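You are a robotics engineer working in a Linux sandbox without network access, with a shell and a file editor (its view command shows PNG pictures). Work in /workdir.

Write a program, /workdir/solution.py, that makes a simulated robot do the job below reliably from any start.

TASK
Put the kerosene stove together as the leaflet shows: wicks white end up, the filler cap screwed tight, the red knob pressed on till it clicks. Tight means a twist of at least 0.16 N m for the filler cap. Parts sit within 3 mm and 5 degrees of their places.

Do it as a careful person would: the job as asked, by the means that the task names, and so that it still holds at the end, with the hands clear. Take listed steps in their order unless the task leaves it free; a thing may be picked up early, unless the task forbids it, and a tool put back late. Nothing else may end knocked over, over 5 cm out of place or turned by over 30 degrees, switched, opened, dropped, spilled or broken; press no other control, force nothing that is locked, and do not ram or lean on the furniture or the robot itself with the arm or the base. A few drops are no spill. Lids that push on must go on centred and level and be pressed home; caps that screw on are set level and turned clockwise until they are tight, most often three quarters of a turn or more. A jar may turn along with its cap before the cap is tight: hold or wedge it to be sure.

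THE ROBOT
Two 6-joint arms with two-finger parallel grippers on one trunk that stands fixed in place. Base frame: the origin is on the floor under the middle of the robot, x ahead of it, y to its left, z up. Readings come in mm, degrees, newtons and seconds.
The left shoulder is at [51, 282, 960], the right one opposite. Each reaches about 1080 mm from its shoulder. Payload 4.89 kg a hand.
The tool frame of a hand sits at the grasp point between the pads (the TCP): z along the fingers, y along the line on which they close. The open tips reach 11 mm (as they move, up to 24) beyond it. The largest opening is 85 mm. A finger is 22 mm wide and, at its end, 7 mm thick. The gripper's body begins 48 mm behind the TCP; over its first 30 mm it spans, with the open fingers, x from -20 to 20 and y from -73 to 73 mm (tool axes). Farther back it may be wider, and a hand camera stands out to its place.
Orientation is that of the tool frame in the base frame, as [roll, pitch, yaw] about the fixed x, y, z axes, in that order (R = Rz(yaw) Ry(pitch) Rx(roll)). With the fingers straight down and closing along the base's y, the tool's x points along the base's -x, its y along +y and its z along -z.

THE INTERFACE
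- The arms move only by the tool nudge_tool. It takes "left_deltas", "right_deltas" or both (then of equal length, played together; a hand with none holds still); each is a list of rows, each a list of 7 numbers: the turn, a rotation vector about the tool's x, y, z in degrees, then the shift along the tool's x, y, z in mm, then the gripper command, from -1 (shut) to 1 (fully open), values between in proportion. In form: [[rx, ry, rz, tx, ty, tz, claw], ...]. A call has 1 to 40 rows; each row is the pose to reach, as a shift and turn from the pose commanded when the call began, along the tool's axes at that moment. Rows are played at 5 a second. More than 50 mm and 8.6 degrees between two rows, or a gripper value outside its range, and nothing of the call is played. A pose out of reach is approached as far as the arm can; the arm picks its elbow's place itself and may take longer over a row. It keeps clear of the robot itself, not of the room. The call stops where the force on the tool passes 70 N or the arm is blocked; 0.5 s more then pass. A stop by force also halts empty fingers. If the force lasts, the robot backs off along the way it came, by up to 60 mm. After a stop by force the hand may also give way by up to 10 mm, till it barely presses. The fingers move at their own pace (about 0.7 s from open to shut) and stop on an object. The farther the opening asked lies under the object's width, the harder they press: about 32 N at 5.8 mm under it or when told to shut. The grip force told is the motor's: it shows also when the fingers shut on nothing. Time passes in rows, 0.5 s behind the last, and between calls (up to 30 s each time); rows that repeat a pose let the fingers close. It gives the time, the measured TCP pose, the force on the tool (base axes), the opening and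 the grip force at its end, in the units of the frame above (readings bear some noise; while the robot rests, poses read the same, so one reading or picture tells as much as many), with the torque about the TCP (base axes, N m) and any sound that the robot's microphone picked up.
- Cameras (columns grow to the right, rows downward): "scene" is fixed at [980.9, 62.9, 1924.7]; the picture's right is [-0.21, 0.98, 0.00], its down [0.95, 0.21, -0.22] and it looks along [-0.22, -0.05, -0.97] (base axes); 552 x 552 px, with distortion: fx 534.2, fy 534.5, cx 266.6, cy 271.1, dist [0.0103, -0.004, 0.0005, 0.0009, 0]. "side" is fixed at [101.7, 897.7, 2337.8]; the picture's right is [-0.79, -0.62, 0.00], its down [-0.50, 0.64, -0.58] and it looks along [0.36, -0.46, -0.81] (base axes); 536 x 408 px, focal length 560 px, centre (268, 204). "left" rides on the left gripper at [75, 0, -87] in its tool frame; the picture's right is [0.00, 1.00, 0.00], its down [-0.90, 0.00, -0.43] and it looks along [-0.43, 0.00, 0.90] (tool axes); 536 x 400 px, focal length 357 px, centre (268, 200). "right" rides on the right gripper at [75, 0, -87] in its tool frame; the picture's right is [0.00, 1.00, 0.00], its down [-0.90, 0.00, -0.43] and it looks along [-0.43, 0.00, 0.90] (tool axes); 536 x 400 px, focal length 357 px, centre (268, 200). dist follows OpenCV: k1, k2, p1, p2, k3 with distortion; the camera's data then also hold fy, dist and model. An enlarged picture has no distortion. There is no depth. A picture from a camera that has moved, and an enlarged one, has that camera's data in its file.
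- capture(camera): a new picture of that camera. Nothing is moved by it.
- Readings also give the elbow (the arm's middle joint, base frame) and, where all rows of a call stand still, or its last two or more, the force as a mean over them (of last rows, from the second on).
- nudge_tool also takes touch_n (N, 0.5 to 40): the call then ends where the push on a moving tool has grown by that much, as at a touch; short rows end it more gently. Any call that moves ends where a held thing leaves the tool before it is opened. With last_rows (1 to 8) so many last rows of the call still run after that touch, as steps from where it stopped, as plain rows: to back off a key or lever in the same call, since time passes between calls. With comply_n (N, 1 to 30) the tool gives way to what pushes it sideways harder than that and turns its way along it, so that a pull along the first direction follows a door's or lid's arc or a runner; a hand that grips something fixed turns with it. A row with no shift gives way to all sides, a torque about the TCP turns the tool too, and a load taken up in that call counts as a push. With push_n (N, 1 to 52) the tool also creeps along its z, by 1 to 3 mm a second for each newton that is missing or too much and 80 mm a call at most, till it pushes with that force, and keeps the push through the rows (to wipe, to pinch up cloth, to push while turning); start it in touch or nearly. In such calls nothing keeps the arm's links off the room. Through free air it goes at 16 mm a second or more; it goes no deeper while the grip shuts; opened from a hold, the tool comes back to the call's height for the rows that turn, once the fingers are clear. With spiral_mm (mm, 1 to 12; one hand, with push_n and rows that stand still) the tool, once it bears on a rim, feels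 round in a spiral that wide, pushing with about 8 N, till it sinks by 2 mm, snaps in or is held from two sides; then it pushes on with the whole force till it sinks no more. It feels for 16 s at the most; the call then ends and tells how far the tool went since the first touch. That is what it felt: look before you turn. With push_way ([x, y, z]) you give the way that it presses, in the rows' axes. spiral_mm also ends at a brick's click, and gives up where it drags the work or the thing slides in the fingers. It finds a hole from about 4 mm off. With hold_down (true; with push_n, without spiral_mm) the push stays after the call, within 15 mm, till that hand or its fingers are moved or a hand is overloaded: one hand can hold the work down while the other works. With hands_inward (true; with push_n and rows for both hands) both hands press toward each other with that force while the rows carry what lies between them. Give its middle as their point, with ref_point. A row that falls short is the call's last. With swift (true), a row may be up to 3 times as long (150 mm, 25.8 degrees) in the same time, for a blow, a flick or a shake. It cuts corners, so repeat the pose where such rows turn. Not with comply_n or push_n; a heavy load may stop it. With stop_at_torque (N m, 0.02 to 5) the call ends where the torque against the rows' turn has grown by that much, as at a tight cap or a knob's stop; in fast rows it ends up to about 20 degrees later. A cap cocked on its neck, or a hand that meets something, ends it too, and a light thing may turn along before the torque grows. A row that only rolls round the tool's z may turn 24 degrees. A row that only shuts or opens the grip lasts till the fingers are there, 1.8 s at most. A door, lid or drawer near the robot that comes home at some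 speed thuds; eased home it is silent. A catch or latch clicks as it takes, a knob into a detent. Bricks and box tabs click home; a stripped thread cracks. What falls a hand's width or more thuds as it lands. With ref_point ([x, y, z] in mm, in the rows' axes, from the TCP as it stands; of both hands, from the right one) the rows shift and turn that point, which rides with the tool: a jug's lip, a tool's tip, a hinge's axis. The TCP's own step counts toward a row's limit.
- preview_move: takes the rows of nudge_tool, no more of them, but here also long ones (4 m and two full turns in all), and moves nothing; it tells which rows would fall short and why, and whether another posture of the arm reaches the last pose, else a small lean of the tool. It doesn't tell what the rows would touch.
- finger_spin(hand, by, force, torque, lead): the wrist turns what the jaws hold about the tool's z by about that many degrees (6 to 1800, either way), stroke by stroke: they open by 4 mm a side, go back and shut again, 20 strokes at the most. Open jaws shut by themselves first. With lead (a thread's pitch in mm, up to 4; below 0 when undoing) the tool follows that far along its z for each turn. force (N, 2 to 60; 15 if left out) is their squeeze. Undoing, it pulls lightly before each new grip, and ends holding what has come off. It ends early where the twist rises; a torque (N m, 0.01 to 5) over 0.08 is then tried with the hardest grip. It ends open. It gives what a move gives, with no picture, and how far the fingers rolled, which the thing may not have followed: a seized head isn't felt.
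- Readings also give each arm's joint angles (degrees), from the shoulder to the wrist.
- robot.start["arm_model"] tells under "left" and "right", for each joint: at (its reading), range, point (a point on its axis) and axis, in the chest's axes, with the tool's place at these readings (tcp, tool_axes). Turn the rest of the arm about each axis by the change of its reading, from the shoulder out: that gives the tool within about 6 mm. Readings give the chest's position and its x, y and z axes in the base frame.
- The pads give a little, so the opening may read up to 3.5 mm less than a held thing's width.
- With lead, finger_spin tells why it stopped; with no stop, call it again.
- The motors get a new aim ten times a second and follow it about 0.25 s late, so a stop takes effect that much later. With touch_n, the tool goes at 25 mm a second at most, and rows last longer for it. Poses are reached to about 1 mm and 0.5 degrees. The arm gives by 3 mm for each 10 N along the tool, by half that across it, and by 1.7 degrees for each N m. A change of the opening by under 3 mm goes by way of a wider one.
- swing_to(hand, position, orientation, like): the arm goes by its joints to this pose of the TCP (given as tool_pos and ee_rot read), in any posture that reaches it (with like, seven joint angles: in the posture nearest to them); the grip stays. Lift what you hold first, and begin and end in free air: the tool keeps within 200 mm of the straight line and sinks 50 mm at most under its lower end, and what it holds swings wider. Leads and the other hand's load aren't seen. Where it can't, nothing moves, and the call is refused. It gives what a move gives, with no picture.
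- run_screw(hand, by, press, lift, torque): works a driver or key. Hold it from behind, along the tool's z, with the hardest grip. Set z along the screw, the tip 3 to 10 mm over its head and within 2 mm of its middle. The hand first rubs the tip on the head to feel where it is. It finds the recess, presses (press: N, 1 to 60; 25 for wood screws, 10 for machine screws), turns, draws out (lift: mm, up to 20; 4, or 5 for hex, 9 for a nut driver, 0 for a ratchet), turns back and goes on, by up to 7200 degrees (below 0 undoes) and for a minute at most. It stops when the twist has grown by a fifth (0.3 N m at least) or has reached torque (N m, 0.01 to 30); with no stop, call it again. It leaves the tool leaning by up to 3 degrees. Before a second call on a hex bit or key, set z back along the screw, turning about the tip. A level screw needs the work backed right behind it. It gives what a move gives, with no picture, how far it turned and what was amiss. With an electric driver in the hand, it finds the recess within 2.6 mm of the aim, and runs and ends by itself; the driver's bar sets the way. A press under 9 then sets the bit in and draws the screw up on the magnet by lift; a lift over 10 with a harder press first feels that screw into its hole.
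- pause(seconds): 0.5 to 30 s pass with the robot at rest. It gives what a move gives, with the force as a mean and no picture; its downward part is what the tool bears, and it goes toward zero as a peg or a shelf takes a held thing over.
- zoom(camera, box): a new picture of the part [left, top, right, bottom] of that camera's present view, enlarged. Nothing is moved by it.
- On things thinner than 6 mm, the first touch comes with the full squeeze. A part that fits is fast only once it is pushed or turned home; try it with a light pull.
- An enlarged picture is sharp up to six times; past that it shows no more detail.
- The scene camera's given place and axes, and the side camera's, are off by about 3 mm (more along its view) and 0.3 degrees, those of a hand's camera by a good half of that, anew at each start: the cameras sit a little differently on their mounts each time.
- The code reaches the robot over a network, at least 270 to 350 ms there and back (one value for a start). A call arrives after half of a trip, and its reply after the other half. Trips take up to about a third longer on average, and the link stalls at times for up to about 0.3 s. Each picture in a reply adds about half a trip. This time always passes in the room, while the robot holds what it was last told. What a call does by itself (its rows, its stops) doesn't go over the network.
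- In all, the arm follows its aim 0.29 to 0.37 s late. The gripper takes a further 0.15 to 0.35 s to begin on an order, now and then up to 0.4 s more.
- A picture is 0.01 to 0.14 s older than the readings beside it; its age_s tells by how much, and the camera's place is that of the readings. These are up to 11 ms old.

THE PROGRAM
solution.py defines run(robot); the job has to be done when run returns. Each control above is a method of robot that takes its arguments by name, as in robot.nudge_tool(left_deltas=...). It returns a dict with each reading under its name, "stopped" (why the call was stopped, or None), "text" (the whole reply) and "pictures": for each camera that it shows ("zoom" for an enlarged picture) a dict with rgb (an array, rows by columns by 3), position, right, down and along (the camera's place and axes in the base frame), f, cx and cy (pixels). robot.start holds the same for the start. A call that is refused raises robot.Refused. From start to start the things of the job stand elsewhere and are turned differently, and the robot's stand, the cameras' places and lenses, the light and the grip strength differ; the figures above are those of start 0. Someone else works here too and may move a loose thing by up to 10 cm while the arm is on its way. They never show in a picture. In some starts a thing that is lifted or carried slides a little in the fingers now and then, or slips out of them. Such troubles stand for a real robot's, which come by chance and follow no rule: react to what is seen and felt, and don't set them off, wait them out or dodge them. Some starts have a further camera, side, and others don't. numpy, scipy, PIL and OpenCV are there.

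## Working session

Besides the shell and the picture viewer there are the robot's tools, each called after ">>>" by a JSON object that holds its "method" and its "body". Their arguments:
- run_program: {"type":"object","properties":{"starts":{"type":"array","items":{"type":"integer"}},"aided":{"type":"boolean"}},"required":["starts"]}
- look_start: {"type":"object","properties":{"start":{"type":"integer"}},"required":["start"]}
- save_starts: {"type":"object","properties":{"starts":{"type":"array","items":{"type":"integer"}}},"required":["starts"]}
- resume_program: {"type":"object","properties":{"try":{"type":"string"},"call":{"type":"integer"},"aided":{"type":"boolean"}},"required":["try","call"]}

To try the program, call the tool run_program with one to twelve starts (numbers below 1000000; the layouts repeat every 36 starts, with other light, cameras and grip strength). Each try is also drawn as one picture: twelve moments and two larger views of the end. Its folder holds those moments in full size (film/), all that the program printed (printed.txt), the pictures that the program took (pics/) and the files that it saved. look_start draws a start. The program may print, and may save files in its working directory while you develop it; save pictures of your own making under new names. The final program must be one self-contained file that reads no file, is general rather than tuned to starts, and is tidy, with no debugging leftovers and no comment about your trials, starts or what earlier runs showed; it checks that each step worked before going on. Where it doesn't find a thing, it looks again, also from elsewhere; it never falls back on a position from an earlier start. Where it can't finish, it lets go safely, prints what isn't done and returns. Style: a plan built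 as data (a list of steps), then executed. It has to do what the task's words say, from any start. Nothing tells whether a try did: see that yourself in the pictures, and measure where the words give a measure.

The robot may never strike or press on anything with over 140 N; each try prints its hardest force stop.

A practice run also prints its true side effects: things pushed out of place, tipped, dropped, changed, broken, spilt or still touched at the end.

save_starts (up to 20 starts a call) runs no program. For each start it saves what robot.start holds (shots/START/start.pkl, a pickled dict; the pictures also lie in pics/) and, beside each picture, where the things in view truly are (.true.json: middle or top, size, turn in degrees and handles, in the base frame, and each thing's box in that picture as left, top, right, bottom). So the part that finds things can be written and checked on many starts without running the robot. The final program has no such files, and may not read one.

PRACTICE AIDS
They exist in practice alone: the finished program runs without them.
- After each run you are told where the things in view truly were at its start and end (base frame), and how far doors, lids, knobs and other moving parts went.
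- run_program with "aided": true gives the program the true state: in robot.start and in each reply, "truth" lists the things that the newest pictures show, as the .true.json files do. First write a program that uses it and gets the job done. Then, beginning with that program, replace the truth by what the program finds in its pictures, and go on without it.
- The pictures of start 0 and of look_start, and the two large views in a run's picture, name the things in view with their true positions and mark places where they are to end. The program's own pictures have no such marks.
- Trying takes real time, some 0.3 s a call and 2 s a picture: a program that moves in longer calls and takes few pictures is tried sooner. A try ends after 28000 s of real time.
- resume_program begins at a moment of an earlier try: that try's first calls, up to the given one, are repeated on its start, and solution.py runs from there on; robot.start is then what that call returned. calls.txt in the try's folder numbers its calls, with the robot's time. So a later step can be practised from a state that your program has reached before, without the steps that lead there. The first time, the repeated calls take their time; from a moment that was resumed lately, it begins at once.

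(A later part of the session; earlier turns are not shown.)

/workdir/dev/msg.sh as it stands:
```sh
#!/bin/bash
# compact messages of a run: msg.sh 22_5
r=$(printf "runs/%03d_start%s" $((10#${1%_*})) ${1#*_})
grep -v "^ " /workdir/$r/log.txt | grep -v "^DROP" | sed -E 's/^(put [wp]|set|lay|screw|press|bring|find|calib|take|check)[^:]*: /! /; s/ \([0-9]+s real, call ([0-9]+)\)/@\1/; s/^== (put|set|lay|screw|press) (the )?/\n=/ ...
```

```bash
cd /workdir && cat src/p5_job*
```

```text
# -------------------------------------------------------------------------------------- the job

@dataclass(frozen=True, eq=False)
class Seat:
    """Where a part belongs on the tank."""
    kind: Kind
    place: np.ndarray           # of its foot, in the tank's frame
    entry: float                # how much higher its foot meets the seat's edge
    fasten: Callable            # brings it home from there, and tells whether it got there


class Job(Bench):
    TRIES = 7

    def attempt(self, step):
        """Does a step; after each trouble it looks at the table anew and goes on from there."""
        self.doubted.clear()
        for tries in range(self.TRIES):
            try:
                if tries:
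                    self.empty_hands()
                    self.survey()
                    self.bring_tank()
                step.action(self, *step.arguments)
                return True
            except (Trouble, Missing, self.robot.Refused) as trouble:
                print(f'{step.title}: {trouble}')
                if isinstance(trouble, Missing):
                    break
        return False

    def empty_hands(self):
        """Puts what is held back where it came from."""
        for arm in self.arms:
            if arm.load is self.tank:
                self.set_down(arm)
            elif arm.load:
                self.put(arm, *arm.load.source)

    def give_up(self):
        for action in (self.empty_hands, self.empty_hands, self.clear_hands):
            try:
                action()
            except (Trouble, self.robot.Refused) as trouble:
                print(f'letting go: {trouble}')

    # -- taking things up and putting them down

    def plan_grasp(self, thing, goal, tilts, lift, arms=None):
        """The arm, tool pose and tilt that suit both a thing's place and its goal, or None."""
        kind, grip, best = thing.kind, thing.kind.grip, (np.inf, None)
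        clutter, at_goal = Clutter(self.placed()), Clutter(self.placed(but=thing))
        for arm in arms or self.arms:
            for tilt, hold in holds(thing, tilts):
                cost, frames = 0.3 * abs(tilt) + 0.02 * flat(thing.pose.p - arm.base), equals(kind, thing.pose)
                if cost > best[0]:
                    break
                if kind is TANK:
                    carry = goal @ thing.pose.inverse()
                    frames = [frame for frame in frames
                              if clutter.best_tool(arm, [carry @ frame], hold, grip.release, thing, lift)[1]]
                else:
                    above = max(thing.pose.p[2] + lift - goal.p[2], 0)
                    cost += at_goal.best_tool(arm, equals(kind, goal), hold, grip.release, thing, above)[0]
                more, tool = clutter.best_tool(arm, frames, hold, grip.approach, thing, min(lift, 130))
                if cost + more < best[0]:
                    best = cost + more, (arm, tool, tilt)
        return best[1] if best[0] < 130 else None

    def grasp(self, thing, goal, tilts, lift):
        """Looks at a thing from above and from close by, then grips it. Gives the arm that holds it."""
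        kind, grip = thing.kind, thing.kind.grip
        plan = self.plan_grasp(thing, goal, tilts, lift)
        if plan is None:
            raise Trouble(f'there is no way to grip the {kind.name}')
        arm, tool, tilt = plan
        hover = (max(kind.height - grip.tips, 0) + 22) * way_off(thing.pose)
        self.travel(arm, tool.shifted(hover), gap=grip.approach)
        for _ in range(2):
            low = arm.aim.p[2] < tool.p[2] + hover[2] + 10
            view = self.look(arm)
            for each in filter(None, (thing.on, thing)):
                if self.match(each, [view]).extent(each.pose) > 20 or (low and each is thing):
                    self.confirm(each, [view])
            self.check_neighbours(thing, view)
            tool = (self.plan_grasp(thing, goal, [tilt], lift, [arm]) or plan)[1]
            if abs(heading_of(tool) - heading_of(arm.aim)) > 12 or flat(tool.p + hover - arm.aim.p) > 15:
                self.travel(arm, tool.shifted(hover))
            self.descend(arm, tool.shifted(hover))
            if low:
                break
        stopped = arm.move(tool.shifted(hover - 12 * unit(hover)), tool, step=5, touch_n=4)
        if stopped and np.linalg.norm(arm.pose.p - tool.p) > (4 if lies(thing.pose) else 2):
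            arm.go(tool.shifted(hover), step=12)
            raise Trouble(f'the fingers met something above the {kind.name}')
        if kind in RODS and lies(thing.pose) and (stopped or arm.rise(-6, step=1, rest=0, touch_n=2)):
            arm.rise(arm.force[2] / 3)
        seen = arm.pose.inverse() @ thing.pose
        arm.move(gap=0, rest=2)
        if not -2 < arm.opening - grip.width < 3 + 0.05 * abs(tilt):
            arm.move(gap=grip.approach, rest=2)
            arm.go(tool.shifted(hover), step=12)
            raise Trouble(f'the fingers did not close on the {kind.name}')
        pinch = (tool.inverse() @ thing.pose).p[1]
        arm.load, thing.source = thing, (thing.on, thing.place)
        thing.on, thing.place = arm, Pose(np.array([seen.p[0], pinch, seen.p[2]]), seen.R)
        return arm

    def draw_out(self, arm):
        """Lifts what was just gripped clear of the hole that it may stand in."""
        if arm.rise(32, step=6, rest=0, touch_n=12):
            thing = arm.load
            arm.rise(arm.force[2] * 0.4)
            self.let_go(arm, *thing.source)
            raise Trouble(f'the {thing.kind.name} is stuck')

    def tool_for(self, arm, pose, lift):
        """The best tool pose that has the held part in that pose."""
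        thing = arm.load
        tool = Clutter(self.placed()).best_tool(arm, equals(thing.kind, pose), thing.place.inverse(),
                                                thing.kind.grip.release, thing, lift)[1]
        if tool is None:
            raise Trouble(f'the place for the {thing.kind.name} is out of reach')
        return tool

    def height_over(self, arm, pose):
        return arm.load.pose.p[2] - pose.p[2]

    def lower(self, arm, pose, force=3.0):
        """Down until the held part bears on something. Tells how high over that pose it is then."""
        if not arm.rise(-self.height_over(arm, pose) - 9, step=1.5, rest=0, touch_n=force):
            raise Trouble(f'the {arm.load.kind.name} meets nothing to stand on')
        return self.height_over(arm, pose)

    def enter(self, arm, pose, rest=2.5):
        """Lowers the held part into or onto its fit, feeling round for it if it stands on the rim."""
        if any(self.lower(arm, pose, 4) < rest for _ in range(2)):
            return True
        arm.move(rest=3, push_n=8, spiral_mm=4, push_way=[float(v) for v in arm.aim.R.T @ -UP])
        return self.lower(arm, pose, 4) < rest

    def let_go(self, arm, on, place):
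        """Opens the fingers and draws them off the thing, which is now at that place."""
        thing = arm.release()
        thing.on, thing.place, grip = on, place, thing.kind.grip
        arm.aim = Pose(arm.pose.p, arm.aim.R)
        arm.move(gap=grip.release, rest=2)
        arm.go(arm.aim.shifted((thing.kind.height - grip.tips + 25) * way_off(thing.pose)), step=12)

    def set_down(self, arm):
        """Sets the held thing on the table under it."""
        arm.rise(TABLE - arm.load.pose.p[2] - 8, step=3, rest=0, touch_n=3)
        self.let_go(arm, None, on_table(arm.load.pose))

    def put(self, arm, on, place):
        """Carries the held part to a place and leaves it there."""
        thing, pose = arm.load, on.pose @ place if on else place
        above = (30 if on else 12) * UP
        tool = self.tool_for(arm, pose, 10).shifted(above)
        goal = tool @ thing.place
        self.travel(arm, tool)
        self.measure(thing, [self.look(arm, thing.points())])
        self.descend(arm, goal @ thing.place.inverse())
        if on and thing.kind in RODS:
            self.enter(arm, pose)
        else:
            self.lower(arm, pose)
        self.let_go(arm, on, place)

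    def free_places(self, thing):
        """The places for a thing that leave room for the fingers; if it stands, those it can be slid to."""
        radius, start = thing.kind.size, on_table(thing.pose).p
        places = start + lattice(x=(200, 8), y=(200, 8))[:, :3] * (1 if thing.stands else 2)
        free = places[:, 0] > min(self.edge + radius + 8, start[0] - 1 if thing.stands else np.inf)
        free &= np.abs(places[:, 1]) < max(abs(start[1]) + 1, 480 - radius)
        ways = start + np.linspace(0, 1, 12)[:, None, None] * (places - start)
        for other in self.placed(but=thing):
            if other.on is None and thing.stands:
                now = other.room(start) - 1
                free &= other.room(places) > min(radius + 32, now)
                free &= (other.room(ways) > min(radius + 12, now)).all(0)
            elif other.on is None:
                free &= other.room(places) > radius + 20
        return places[free]

    def rearrange(self, thing):
        """Takes a part that is too far, too crowded or lies too awkwardly for its grip to a better place."""
        kind, places = thing.kind, self.free_places(thing)
        base = self.nearest_arm(thing.pose.p).base
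        room = np.min([other.room(places) for other in self.placed(but=thing) if other.on is None], 0)
        cost = (np.maximum(flat(places - base), 880) + 0.3 * flat(places - thing.pose.p)
                - np.minimum(room - kind.size, 70))
        for place in places[np.argsort(cost)[:200:40]]:
            goals = [standing(place, thing.pose.yaw)] if kind not in RODS or thing.stands else []
            if not thing.stands and not kind.symmetry:
                goals += [kind.lying(place, heading) for heading in (150, -150, 120, -120)]
            for goal in goals:
                lift = 10 if thing.stands else 60
                if self.plan_grasp(thing, goal, ALL_TILTS, lift):
                    arm = self.grasp(thing, goal, ALL_TILTS, lift)
                    arm.go(arm.aim.shifted(10 * UP), step=6, rest=0)
                    self.put(arm, None, goal)
                    return
        raise Trouble(f'there is no way to grip the {kind.name}')

    def bring_tank(self):
        """Moves and turns the tank, if need be, so that both hands reach it well."""
        def strain(places):
            return sum(np.maximum(flat(places - arm.base) - 865, 0) ** 2 for arm in self.arms) ** 0.5

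        def neck_reach(pose):
            return min(flat(pose(NECK) - arm.base) for arm in self.arms)

        fitted = {thing.kind for thing in self.things if thing.on is self.tank}
        if not any(arm.calibrated for arm in self.arms):
            self.calibrate(self.nearest_arm(self.tank.pose.p))
        for _ in range(0 if WICK in fitted else 8):
            pose, places = self.tank.pose, self.free_places(self.tank)
            place = places[(strain(places) + 0.1 * flat(places - pose.p)).argmin()]
            if strain(pose.p) - strain(place) < 20 or strain(pose.p) < 35:
                place = pose.p
            turns = sorted(range(-170, 180, 10), key=abs)
            turn = next((turn for turn in turns
                         if CAP in fitted or neck_reach(standing(place, pose.yaw + turn)) < 875), 0)
            if turn == 0 and place is pose.p:
                return
            goals = [standing(place, pose.yaw + np.clip(turn, -most, most)) for most in (40, 20, 0)]
            self.slide_tank(next((goal for goal in goals if self.plan_grasp(self.tank, goal, TANK.grip.tilts, 10)),
                                 goals[-1]))

    def slide_tank(self, goal):
        """Slides the tank to another place, taking most of its weight off the table; more to turn it."""
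        arm = self.grasp(self.tank, goal, TANK.grip.tilts, 10)
        end = goal @ self.tank.pose.inverse() @ arm.aim
        lift = (7.5 if abs(wrap(goal.yaw - self.tank.pose.yaw)) > 5 else 4.5) * UP
        arm.go(arm.aim.shifted(lift), step=3)
        arm.go(end.shifted(lift), step=8, rest=2)
        arm.go(end, step=3)
        self.let_go(arm, None, goal)
        view = self.look(arm)
        self.tank.place = self.match(self.tank, [view]).fit_standing(goal, 12, (0, -9, 9, -18, 18))
        self.confirm(self.tank, [view])

    # -- fitting a part

    def hover_heights(self, seat):
        """The heights over its seat at which a held part is lined up."""
        if seat.kind in (OUTER, SHIELD):
            inside = self.seat_pose(seat)(np.vstack([circle(r, 0) for r in (1, 25, seat.kind.radius - 5)]))
            return [Clutter(self.placed()).headroom(inside, 2), seat.entry + 9]
        return [seat.entry + 12]

    def pick(self, seat):
        """Takes up a part for this seat. Gives the arm that holds it."""
        kind, goal = seat.kind, self.seat_pose(seat)
        stock = ([thing for thing in self.things if thing.seat is seat]
                 or [thing for thing in self.things if thing.kind is kind and thing.seat is None])
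        stock.sort(key=lambda thing: thing.pose.p[0] + 0.3 * abs(thing.pose.p[1]))
        level = goal.p[2] + max(self.hover_heights(seat)[0], 50)
        for _ in range(3):
            for thing in stock:
                if self.plan_grasp(thing, goal, kind.grip.tilts, level - thing.pose.p[2]):
                    arm = self.grasp(thing, goal, kind.grip.tilts, level - thing.pose.p[2])
                    thing.seat = seat
                    self.draw_out(arm)
                    return arm
            self.rearrange(stock[0])
        raise Trouble(f'there is no way to grip the {kind.name}')

    def both_views(self, arm, thing):
        """Pictures of a part and its seat from the working hand and from the side, agreeing on the tank."""
        seat = thing.seat
        points = np.vstack([thing.points(), self.seat_pose(seat)(circle(32, seat.entry))])
        own, side = (self.match(self.tank, [self.look(each, points)]) for each in (arm, self.other(arm)))
        tank = own.refine(self.tank.pose, (1, 1, 0, 0, 0, 0.2), self.tank.pose.p, (1.5, 0.8))
        if own.support(tank) > 0.5:
            self.tank.place = tank
        elif own.extent(tank) > 60:
            self.confirm(self.tank, own.views + side.views)
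        seen = side.refine(self.tank.pose, (1, 1, 0.5, 0, 0, 0), self.tank.pose.p, (1.5, 0.8))
        if side.support(seen) > 0.5:
            side.views[0].told = side.views[0].told.shifted(self.tank.pose.p - seen.p)
        return own.views + side.views

    def tool_over(self, arm, height):
        """The tool pose near the present one that has the held part upright and that high over its seat."""
        thing = arm.load
        frames, hold = equals(thing.kind, self.seat_pose(thing.seat)), thing.place.inverse()
        if thing.kind.symmetry:
            tool = min((frame @ hold for frame in frames), key=lambda tool: -np.trace(tool.R.T @ arm.pose.R))
        else:
            tool = standing(frames[0].p, thing.pose.yaw) @ hold
        return tool.shifted(height * UP)

    def align(self, arm, height):
        """Brings the held part, as the cameras see it, straight over its seat."""
        thing, seat = arm.load, arm.load.seat

        def askew():
            part, goal = thing.pose, self.seat_pose(seat)
            twist = abs(wrap(4 * (part.yaw - goal.yaw))) / 2 if seat.kind.symmetry else 0
            return max(flat(part.p - goal.p), 0.6 * part.lean, twist)

        for _ in range(4):
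            self.confirm(thing, self.both_views(arm, thing))
            error = askew()
            for _ in range(3):
                if askew() > (0.55 if height < seat.entry + 20 else 1.5):
                    arm.correct(self.tool_over(arm, height))
            if error < 3:
                return
        raise Trouble(f'the {thing.kind.name} does not stay still in the hand')

    def rest_on(self, arm, pose):
        return any(self.lower(arm, pose, force) < 2 for force in (3, 2))

    def click_on(self, arm, pose):
        """Presses the knob down its spindle until it snaps."""
        self.lower(arm, pose)
        for _ in range(12):
            if arm.hears('snap', 'click'):
                return True
            if arm.force[2] > 22:
                break
            arm.rise(-2.5, step=2.5, rest=1)
        return False

    def screw_on(self, arm, pose):
        """Sets the cap on its neck and turns it until it is tight. A cap that binds early is undone."""
        if not self.enter(arm, pose, 9):
            return False
        turned, tight = 0.0, False
        while not tight and turned < 2800:
            rolled, tight = arm.spin(720, torque=0.25)
            turned += rolled if tight else 720
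        if tight and turned >= 270:
            return True
        if tight:
            arm.spin(-turned - 120)
        arm.move(gap=0, rest=2)
        return False

    def mount(self, arm):
        """Carries the held part to its seat, brings it home there and lets it go."""
        seat = arm.load.seat
        heights = self.hover_heights(seat)
        self.travel(arm, self.tool_for(arm, self.seat_pose(seat), heights[0]).shifted(heights[0] * UP))
        self.watch(self.other(arm))
        for height in heights:
            self.descend(arm, self.tool_over(arm, height))
            self.align(arm, height)
        for _ in range(4):
            if seat.fasten(self, arm, self.seat_pose(seat)):
                self.let_go(arm, self.tank, standing(seat.place))
                return
            arm.aim = Pose(arm.pose.p, arm.aim.R)
            arm.rise(heights[-1] - self.height_over(arm, self.seat_pose(seat)), step=4)
            self.align(arm, heights[-1])
        raise Trouble(f'the {seat.kind.name} does not go onto its seat')

    def sits(self, arm, thing):
        """Whether a part is seen to sit in its place."""
        seen = self.measure(thing, self.both_views(arm, thing))
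        return seen and np.linalg.norm(thing.place.p - thing.seat.place) < 2.5 and thing.pose.lean < 3.5

    def fit(self, seat):
        """Takes a part, sets it on its seat, and checks that it sits there."""
        for thing in self.things:
            if thing.seat is seat and flat(thing.pose.p - self.seat_pose(seat).p) < 5 and thing.pose.lean < 10:
                arm = self.nearest_arm(thing.pose.p)
                thing.note(thing.pose, self.tank)
                self.travel(arm, arm.viewpoint(thing.pose.p, 170 + seat.kind.height, 0, 10), gap=85)
                self.watch(self.other(arm))
                if self.sits(arm, thing):
                    return
        arm = self.pick(seat)
        thing = arm.load
        self.mount(arm)
        if not self.sits(arm, thing):
            raise Trouble(f'the {seat.kind.name} does not sit right')


@dataclass(frozen=True)
class Step:
    title: str
    action: Callable
    arguments: tuple = ()


def fitting(title, *seat):
    return Step(title, Job.fit, (Seat(*seat),))


PLAN = [
    Step('find the parts', Job.survey),
    Step('bring the tank within reach', Job.bring_tank),
    Step('calibrate the hand cameras', Job.calibrate_cameras),
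    fitting('press the red knob on', KNOB, SPINDLE + 81.2 * UP, 12.3, Job.click_on),
    fitting('screw the filler cap on', CAP, NECK + 79.0 * UP, 10.3, Job.screw_on),
    Step('bring the tank within reach', Job.bring_tank),
    *(fitting(f'put wick {k + 1} in', WICK, hole + 85 * UP, 15.3, Job.enter) for k, hole in enumerate(WICK_HOLES)),
    fitting('set the inner chimney on', INNER, 100.3 * UP, 7.7, Job.rest_on),
    fitting('set the flame spreader on', SPREADER, 167.3 * UP, 8.0, Job.rest_on),
    fitting('set the outer chimney on', OUTER, 85.0 * UP, 15.3, Job.rest_on),
    fitting('set the heat shield on', SHIELD, 75.3 * UP, 10.0, Job.rest_on),
    *(fitting(f'put post {k + 1} in', POST, socket + 75.3 * UP, 30.0, Job.enter) for k, socket in enumerate(SOCKETS)),
    fitting('lay the pan support on', RING, 211.0 * UP, 10.0, Job.rest_on),
    Step('take the hands away', Job.clear_hands),
]


def run(robot):
    job = Job(robot)
    for index, step in enumerate(PLAN):
        if not job.attempt(step):
            job.give_up()
            print('Not done: ' + '; '.join(rest.title for rest in PLAN[index:]))
            return
    print('The stove is put together.')
```

```bash
cd /workdir && cat dev/ed.py dev/hook.py dev/inject.py dev/stat.py; ls dev; ls
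```

```text
"""usage: from ed import *; with ed('p4') as e: e(old, new)"""
import glob
class ed:
    def __init__(s, n): s.p = glob.glob(f'/workdir/src/{n}*.py')[0] if not n.endswith('.py') else n; s.s = open(s.p).read()
    def __enter__(s): return s
    def __exit__(s, t, *a):
        if t is None: open(s.p, 'w').write(s.s)
    def __call__(s, a, b):
        assert s.s.count(a) == 1, (s.s.count(a), a); s.s = s.s.replace(a, b)
    def span(s, a, b, new):
        i = s.s.index(a); j = s.s.index(b, i) if b else len(s.s); s.s = s.s[:i] + new + s.s[j:]


# ===== practice logging (not part of the final program) =====
import pickle, time, traceback, re
np.set_printoptions(suppress=True, precision=1, linewidth=200)
TXT = open('log.txt', 'w'); _print = print
def print(*a):
    _print(*a, file=TXT, flush=True)
    if not str(a[0]).startswith((' ', '==')) and not CTX.get('quiet'): _print(*[str(x)[:130] for x in a], f'#{len(LOG)}')
LOG = []; T0 = time.time(); CTX = {'step': '', 'calls': 0}
def _f(p): return f'[{p.p[0]:.1f} {p.p[1]:.1f} {p.p[2]:.1f} lean {p.lean:.1f} yaw {p.yaw:.1f}]'
def _extra(rep):
    extra = [l[:260] for l in rep['text'].split('\n') if l and not l.startswith(('left_', 'right_', 'time_s', 'chest', 'left joints', 'right joints'))]
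    return re.sub(r'stopped in row (\d+) .{0,14} the force on the tool changed by as much as was asked[^|]*', r'TOUCH@\1', ' | '.join(extra))
class Spy:
    def __init__(self, robot): self.r = robot; self.start = robot.start; self.Refused = robot.Refused
    def __getattr__(self, name):
        def call(**k):
            rep = getattr(self.r, name)(**k); CTX['calls'] += 1; CTX['truth'] = rep.get('truth')
            if name in ('nudge_tool', 'finger_spin'):
                h = k.get('hand') or ('left' if 'left_deltas' in k else 'right'); rows = k.get(h + '_deltas', [])
                g = {x: y for x, y in k.items() if not x.endswith('deltas') and x not in ('push_way', 'hand')}
                print(f"   {CTX['calls']}{h[0]} t{rep['time_s']:.0f} n{len(rows)} {np.array(rep[h + '_tool_pos'])} F{np.array(rep[h + '_force'])} g{rep[h + '_finger_gap']}/{rep[h + '_grip_force']:.0f} {g or ''} {_extra(rep)}")
            return rep
        return call
_vinit = View.__init__
def vinit(self, picture, arm=None):
    _vinit(self, picture, arm); self.id = len(LOG)
    ok, jpg = cv2.imencode('.png', self.rgb)
    LOG.append(dict(truth=CTX.get('truth'), step=CTX['step'], png=jpg, pic={k: v for k, v in picture.items() if k != 'rgb'}, arm=arm and arm.name, fits=[], cam=(self.camera.p, self.camera.R),
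                    things=[(t.kind.name, t.pose.p, t.pose.R) for t in (CTX['job'].things if 'job' in CTX else []) if t.known], tool=arm and (arm.pose.p, arm.pose.R, arm.opening)))
View.__init__ = vinit
_support = Match.support
def support(self, pose):
    s = _support(self, pose); n = 0
    for v in self.views:
        pix = np.vstack([np.zeros((0, 2))] + [t[2] for t in Match(self.kind, [v], self.others).traces(pose)]).astype('f4'); n += len(pix)
        LOG[v.id]['fits'].append(dict(kind=self.kind.name, p=pose.p, R=pose.R, s=s, views=[w.id for w in self.views], hidden=np.packbits(v.hidden), cam=(v.camera.p, v.camera.R), pix=pix))
    line = f'   see {self.kind.name} {[v.id for v in self.views]} {s:.2f}/{n} {_f(pose)}'
    if line != CTX.get('last'): print(line)
    CTX['last'] = line
    return s
Match.support = support
_guesses = Survey.guesses
def guesses(self, kind, others):
    r = _guesses(self, kind, others); print(f'   survey {kind.name}', [p.p[:2].astype(int).tolist() for p in r]); return r
Survey.guesses = guesses
def wrapm(name, after):
    f = getattr(Job, name)
    def g(self, *a, **k):
        r = f(self, *a, **k); after(self, r, *a, **k); return r
    setattr(Job, name, g)
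wrapm('calibrate', lambda j, r, arm: print('  CAL', arm.name, arm.bias, arm.mount_error.p, rotation_vector(arm.mount_error.R).round(2).tolist(), _f(j.tank.pose), 'scene', j.scene_error))
wrapm('grasp', lambda j, r, t, *a, **k: print('  GRASP', t.kind.name, r.name, f'head {heading_of(r.pose):.0f} tilt {180-r.pose.lean:.0f} gap {r.opening} hold', t.place.p))
wrapm('sits', lambda j, r, arm, t: print('  SITS', t.kind.name, r, t.pose.p - j.seat_pose(t.seat).p, f'lean {t.pose.lean:.1f}'))
wrapm('lead', lambda j, r, t, look, tile: print('  LEAD', len(LOG) - 1, tile[:2], f'{r[0]:.2f}', r[1] and _f(r[1])))
def _truth(t):
    c = [x for x in CTX.get('truth') or [] if t.kind.name in x['name']]
    if not c: return ''
    x = min(c, key=lambda x: np.linalg.norm(x['centre'] - t.middle)); return f"err {t.middle - x['centre']} tilt {x['tilt']}"
wrapm('seek', lambda j, r, t: print('found', t.kind.name, 'on', t.on and t.on.kind.name, t.middle.astype(int), f'lean {t.pose.lean:.0f} to {bearing(t.pose.R[:, 2]):.0f}', _truth(t)))
wrapm('put', lambda j, r, arm, on, place: print('put on', on and on.kind.name, _f(place)))
_measure = Job.measure
def measure(self, thing, views, *a, **k):
    arm = thing.held; b = thing.place
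    r = _measure(self, thing, views, *a, **k)
    if arm:
        pv = b.inverse()([0, 0, 15]); d = thing.place(pv) - b(pv); w = rotation_vector(thing.place.R @ b.R.T)
        print('  HELD', thing.kind.name, r, 'slid', d, 'turn', w, 'BIG' * int(np.abs(d).max() > 2.5 or np.abs(w[:2]).max() > 4))
    return r
Job.measure = measure
_attempt = Job.attempt
def attempt(self, step):
    CTX['step'] = step.title; CTX['job'] = self
    if CTX.get('dump'): pickle.dump(LOG, open('log.pkl', 'wb'))
    print(f'== {step.title} ({time.time() - T0:.0f}s real, call {CTX["calls"]})')
    return _attempt(self, step)
Job.attempt = attempt
_run = run
def run(robot):
    try:
        _run(Spy(robot))
    except Exception:
        _print(traceback.format_exc()[-1200:])
    pickle.dump(LOG, open('log.pkl', 'wb'))
    print(f'END {time.time() - T0:.0f}s real')

CTX['quiet'] = CTX['dump'] = True
CHANCE = {'wick': 0.75, 'post': 0.75}
def _run(robot):
    job = Job(robot); rng = np.random.default_rng(int(abs(robot.start['left_tool_pos'][0]) * 10) + SEED); done = set(); inner = robot.r
    class Dropper:
        def __getattr__(self, name): return getattr(inner, name)
        def nudge_tool(self, **k):
            for arm in job.arms:
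                rows = k.get(arm.name + '_deltas'); t = arm.load
                if rows and t and t.seat and t not in done and flat(arm.aim.R @ rows[-1][3:6]) > 60:
                    done.add(t)
                    if rng.random() < CHANCE.get(t.kind.name, 0.75):
                        n = int(rng.integers(0, len(rows))); wide = (t.kind.grip.width + 6) / 42.5 - 1
                        rows = rows[:n + 3] + [rows[min(n + 2, len(rows) - 1)]] * 3
                        rows = [r[:6] + [wide if i >= n else -1.0] for i, r in enumerate(rows)]
                        rows = (rows + [rows[-1][:6] + [-1.0]] * 5)[:40]
                        rep = dict(inner.nudge_tool(**{arm.name + '_deltas': rows})); print('DROP', t.kind.name, f'row {n}')
                        return rep
            return inner.nudge_tool(**k)
    robot.r = Dropper(); ok = bad = 0
    for index, step in enumerate(PLAN):
        if job.attempt(step): ok += 1; continue
        print('FAILED', step.title); _print('FAILED', step.title); bad += 1
        job.give_up()
        for t in job.things[1:]:
            if t.lost: job.things.remove(t)
        if index < 3 or job.tank.lost: return
    _print('steps', ok, 'failed', bad)
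SEED = 0
import sys, glob, re, numpy as np, collections
S = collections.defaultdict(list); H = collections.defaultdict(list)
for d in sorted(glob.glob(f'/workdir/runs/{int(sys.argv[1]):03d}_start*')):
    L = open(d + '/log.txt').read().split('\n'); step = ''; notes = []
    for l in L:
        if l.startswith('=='): step = l[3:].split(' (')[0].split()[-2:]; step = ' '.join(step)
        m = re.match(r'  SITS (.*) (True|False) \[(.*)\] lean (.*)', l)
        if m: v = np.array(m[3].split(), float); S[m[1]].append([np.hypot(*v[:2]), abs(v[2]), float(m[4])])
        if 'spiral_mm' in l: notes.append(f'spiral({step})')
        if 'BIG' in l: notes.append('BIG(' + re.sub(r' +', ' ', l[7:-4]) + ')')
        if 'HELD' in l and 'False' in l: notes.append('unseen ' + step)
        if 'out of reach' in l: notes.append('reach ' + step)
        if 'left the tool' in l: notes.append('left ' + step)
        m = re.search(r'F\[(.*?)\]', l)
        if m and 'reach' not in step:
            f = np.linalg.norm(np.array(m[1].split(), float))
            if f > 12: notes.append(f'F{f:.0f}({step})')
        m = re.match(r'   see (.*) \[[\d, ]*\] ([\d.]+)/(\d+)', l)
        if m and step not in ('the parts',): H[m[1]].append(float(m[2]))
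        if l and not l.startswith((' ', '==', 'END', 'The stove', 'put on')): notes.append('!' + l[:110])
    print(d.split('/')[-1], re.search(r'g[\d.]+/([1-9]\d)', '\n'.join(L))[1], 'N', '; '.join(notes)[:int(sys.argv[2]) if len(sys.argv) > 2 else 600])
print('SITS max xy,z,lean:', {k: np.max(v, 0).round(1).tolist() for k, v in S.items()})
print('support min/5%:', {k: (min(v), round(float(np.percentile(v, 5)), 2)) for k, v in H.items()})
a.py
c1.py
c2.py
crop.py
drops.py
dry.py
dz.py
e1.py
e2.py
e3.py
e4.py
e5.py
e6.py
e7.py
e8.py
ed.py
he.pkl
held.py
hook.py
inject.py
lay.pkl
lib.py
lm.py
lt.sh
lv.py
m1.py
m2.py
m3.py
m4.py
m5.py
meas.py
msg.sh
s1.py
s2.py
s3.py
stat.py
stats.py
t1.py
t_sh.py
tr.py
w.py
x0.py
x1.py
x2.py
build.sh
dev
mont.py
old
pics
runs
shots
show_truth.py
solution.py
src
start0
```

```bash
cd /workdir && dev/msg.sh 24_2 | head -60; cat dev/lib.py
```

```text
=wick 5 in@169|! wick slip|found wick on wick block [ 779 -192 765] lean 0 to -150 |! wick slip|found wick [ 794 -195 756] lean 91 to 88 |! wick is not where it was expected|found wick [ 758 -197 761] lean 90 to -164 |! fingers did not close on wick|! flame spreader seems to have been moved|2 ! fingers did not close on wick|Not done: put wick 5 in; put wick 6 in; put wick 7 in; put wick 8 in; set inner chimney on; set flame spreader on; set outer chimney on; set heat shield on; put post 1 in; put post 2 in; put pos
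import pickle, glob, sys
exec(''.join(open(f'/workdir/src/{f}').read() for f in ('p1_parts.py', 'p2_sight.py', 'p3_arm.py', 'p4_bench.py', 'p5_job.py')))
np.set_printoptions(suppress=True, precision=2, linewidth=200)
def load(run): return pickle.load(open('/workdir/runs/%03d_start%s/log.pkl' % (int(run.split('_')[0]), run.split('_')[1]), 'rb'))
def view(L, i, k=-1):
    e = L[i]; v = View({**e['pic'], 'rgb': cv2.imdecode(e['png'], 1)}); v.id = i; v.slack = 0.35 if e['arm'] else 0.8
    if 'cam' in e: v.told = Pose(*e['cam'])
    if e['fits']:
        f = e['fits'][k]; v.told = Pose(*f['cam']); h, w = v.hidden.shape
        v.hidden = np.unpackbits(f['hidden'])[:h * w].reshape(h, w).copy()
    return v
def pose_of(L, i, k=-1): f = L[i]['fits'][k]; return Pose(f['p'], f['R'])
def draw(match, pose, s=1.5):
    ims = []
    for v in match.views:
        im = cv2.resize(v.rgb, None, fx=s, fy=s, interpolation=cv2.INTER_CUBIC)
        for t in Match(match.kind, [v], match.others).traces(pose):
            for p in t[2]: cv2.circle(im, tuple(int(x) for x in np.round(((p + .5) * s - .5) * 16)), 14, (0, 255, 255), -1, cv2.LINE_AA, 4)
        ims.append(im)
    return ims
def sheet(ims, cols=3, name='/tmp/v.png', scale=1):
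    H = max(i.shape[0] for i in ims); W = max(i.shape[1] for i in ims)
    out = np.zeros((-(-len(ims) // cols) * H, min(cols, len(ims)) * W, 3), np.uint8)
    for k, im in enumerate(ims):
        y, x = k // cols * H, k % cols * W; out[y:y + im.shape[0], x:x + im.shape[1]] = im
    cv2.imwrite(name, cv2.resize(out, None, fx=scale, fy=scale, interpolation=cv2.INTER_AREA)[..., ::-1])
def fitshape(make, par, views, pose, floor=-np.inf, reaches=(1.2, 0.8, 0.5, 0.4), free=(1, 1, 0, 0, 0, 0), fixed=()):
    """make(par) -> outline function with a constant number of points."""
    names = [n for n in par if n not in fixed]; x0 = np.array([par[n] for n in names], float); x = np.r_[np.zeros(6), x0]; free = np.array(free)
    def pts(x, v):
        P = moved(pose, x[:6] * free, pose.p); C = make({**par, **dict(zip(names, x[6:]))})(pose.inverse()(v.camera.p))
        return P(np.vstack(C)), P(np.vstack(C) + .1 * unit(np.vstack([np.gradient(c, axis=0) for c in C])))
    for reach in reaches:
        obs = []
        for v in views:
            a, b = pts(x, v); pix = v.project(a); n = unit(v.project(b) - pix)[:, ::-1] * [1, -1]
            o, g = v.nearest_edges(pix, n, max(1.5, reach * v.scale(pose.p))); g &= v.shows(pix) & (a[:, 2] > floor)
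            obs.append((v, pix + o[:, None] * n, n, g))
        res = lambda x: np.concatenate([((v.project(pts(x, v)[0]) - e) * n).sum(1)[g] / v.scale(pose.p) * 3 for v, e, n, g in obs] + [0.3 * (x[6:] - x0), 0.01 * x[:6]])
        x = least_squares(res, x, loss='cauchy', f_scale=reach, max_nfev=30).x
    par = {**par, **dict(zip(names, x[6:].round(2).tolist()))}; P = moved(pose, x[:6] * free, pose.p)
    m = Match(Kind('k', [], make(par)), views, floor)
    print(par, P.p, f'lean {P.lean:.1f} yaw {P.yaw:.1f} support', [round(Match(m.kind, [v], floor).support(P), 2) for v in views])
    return draw(m, P, 1.2)
```

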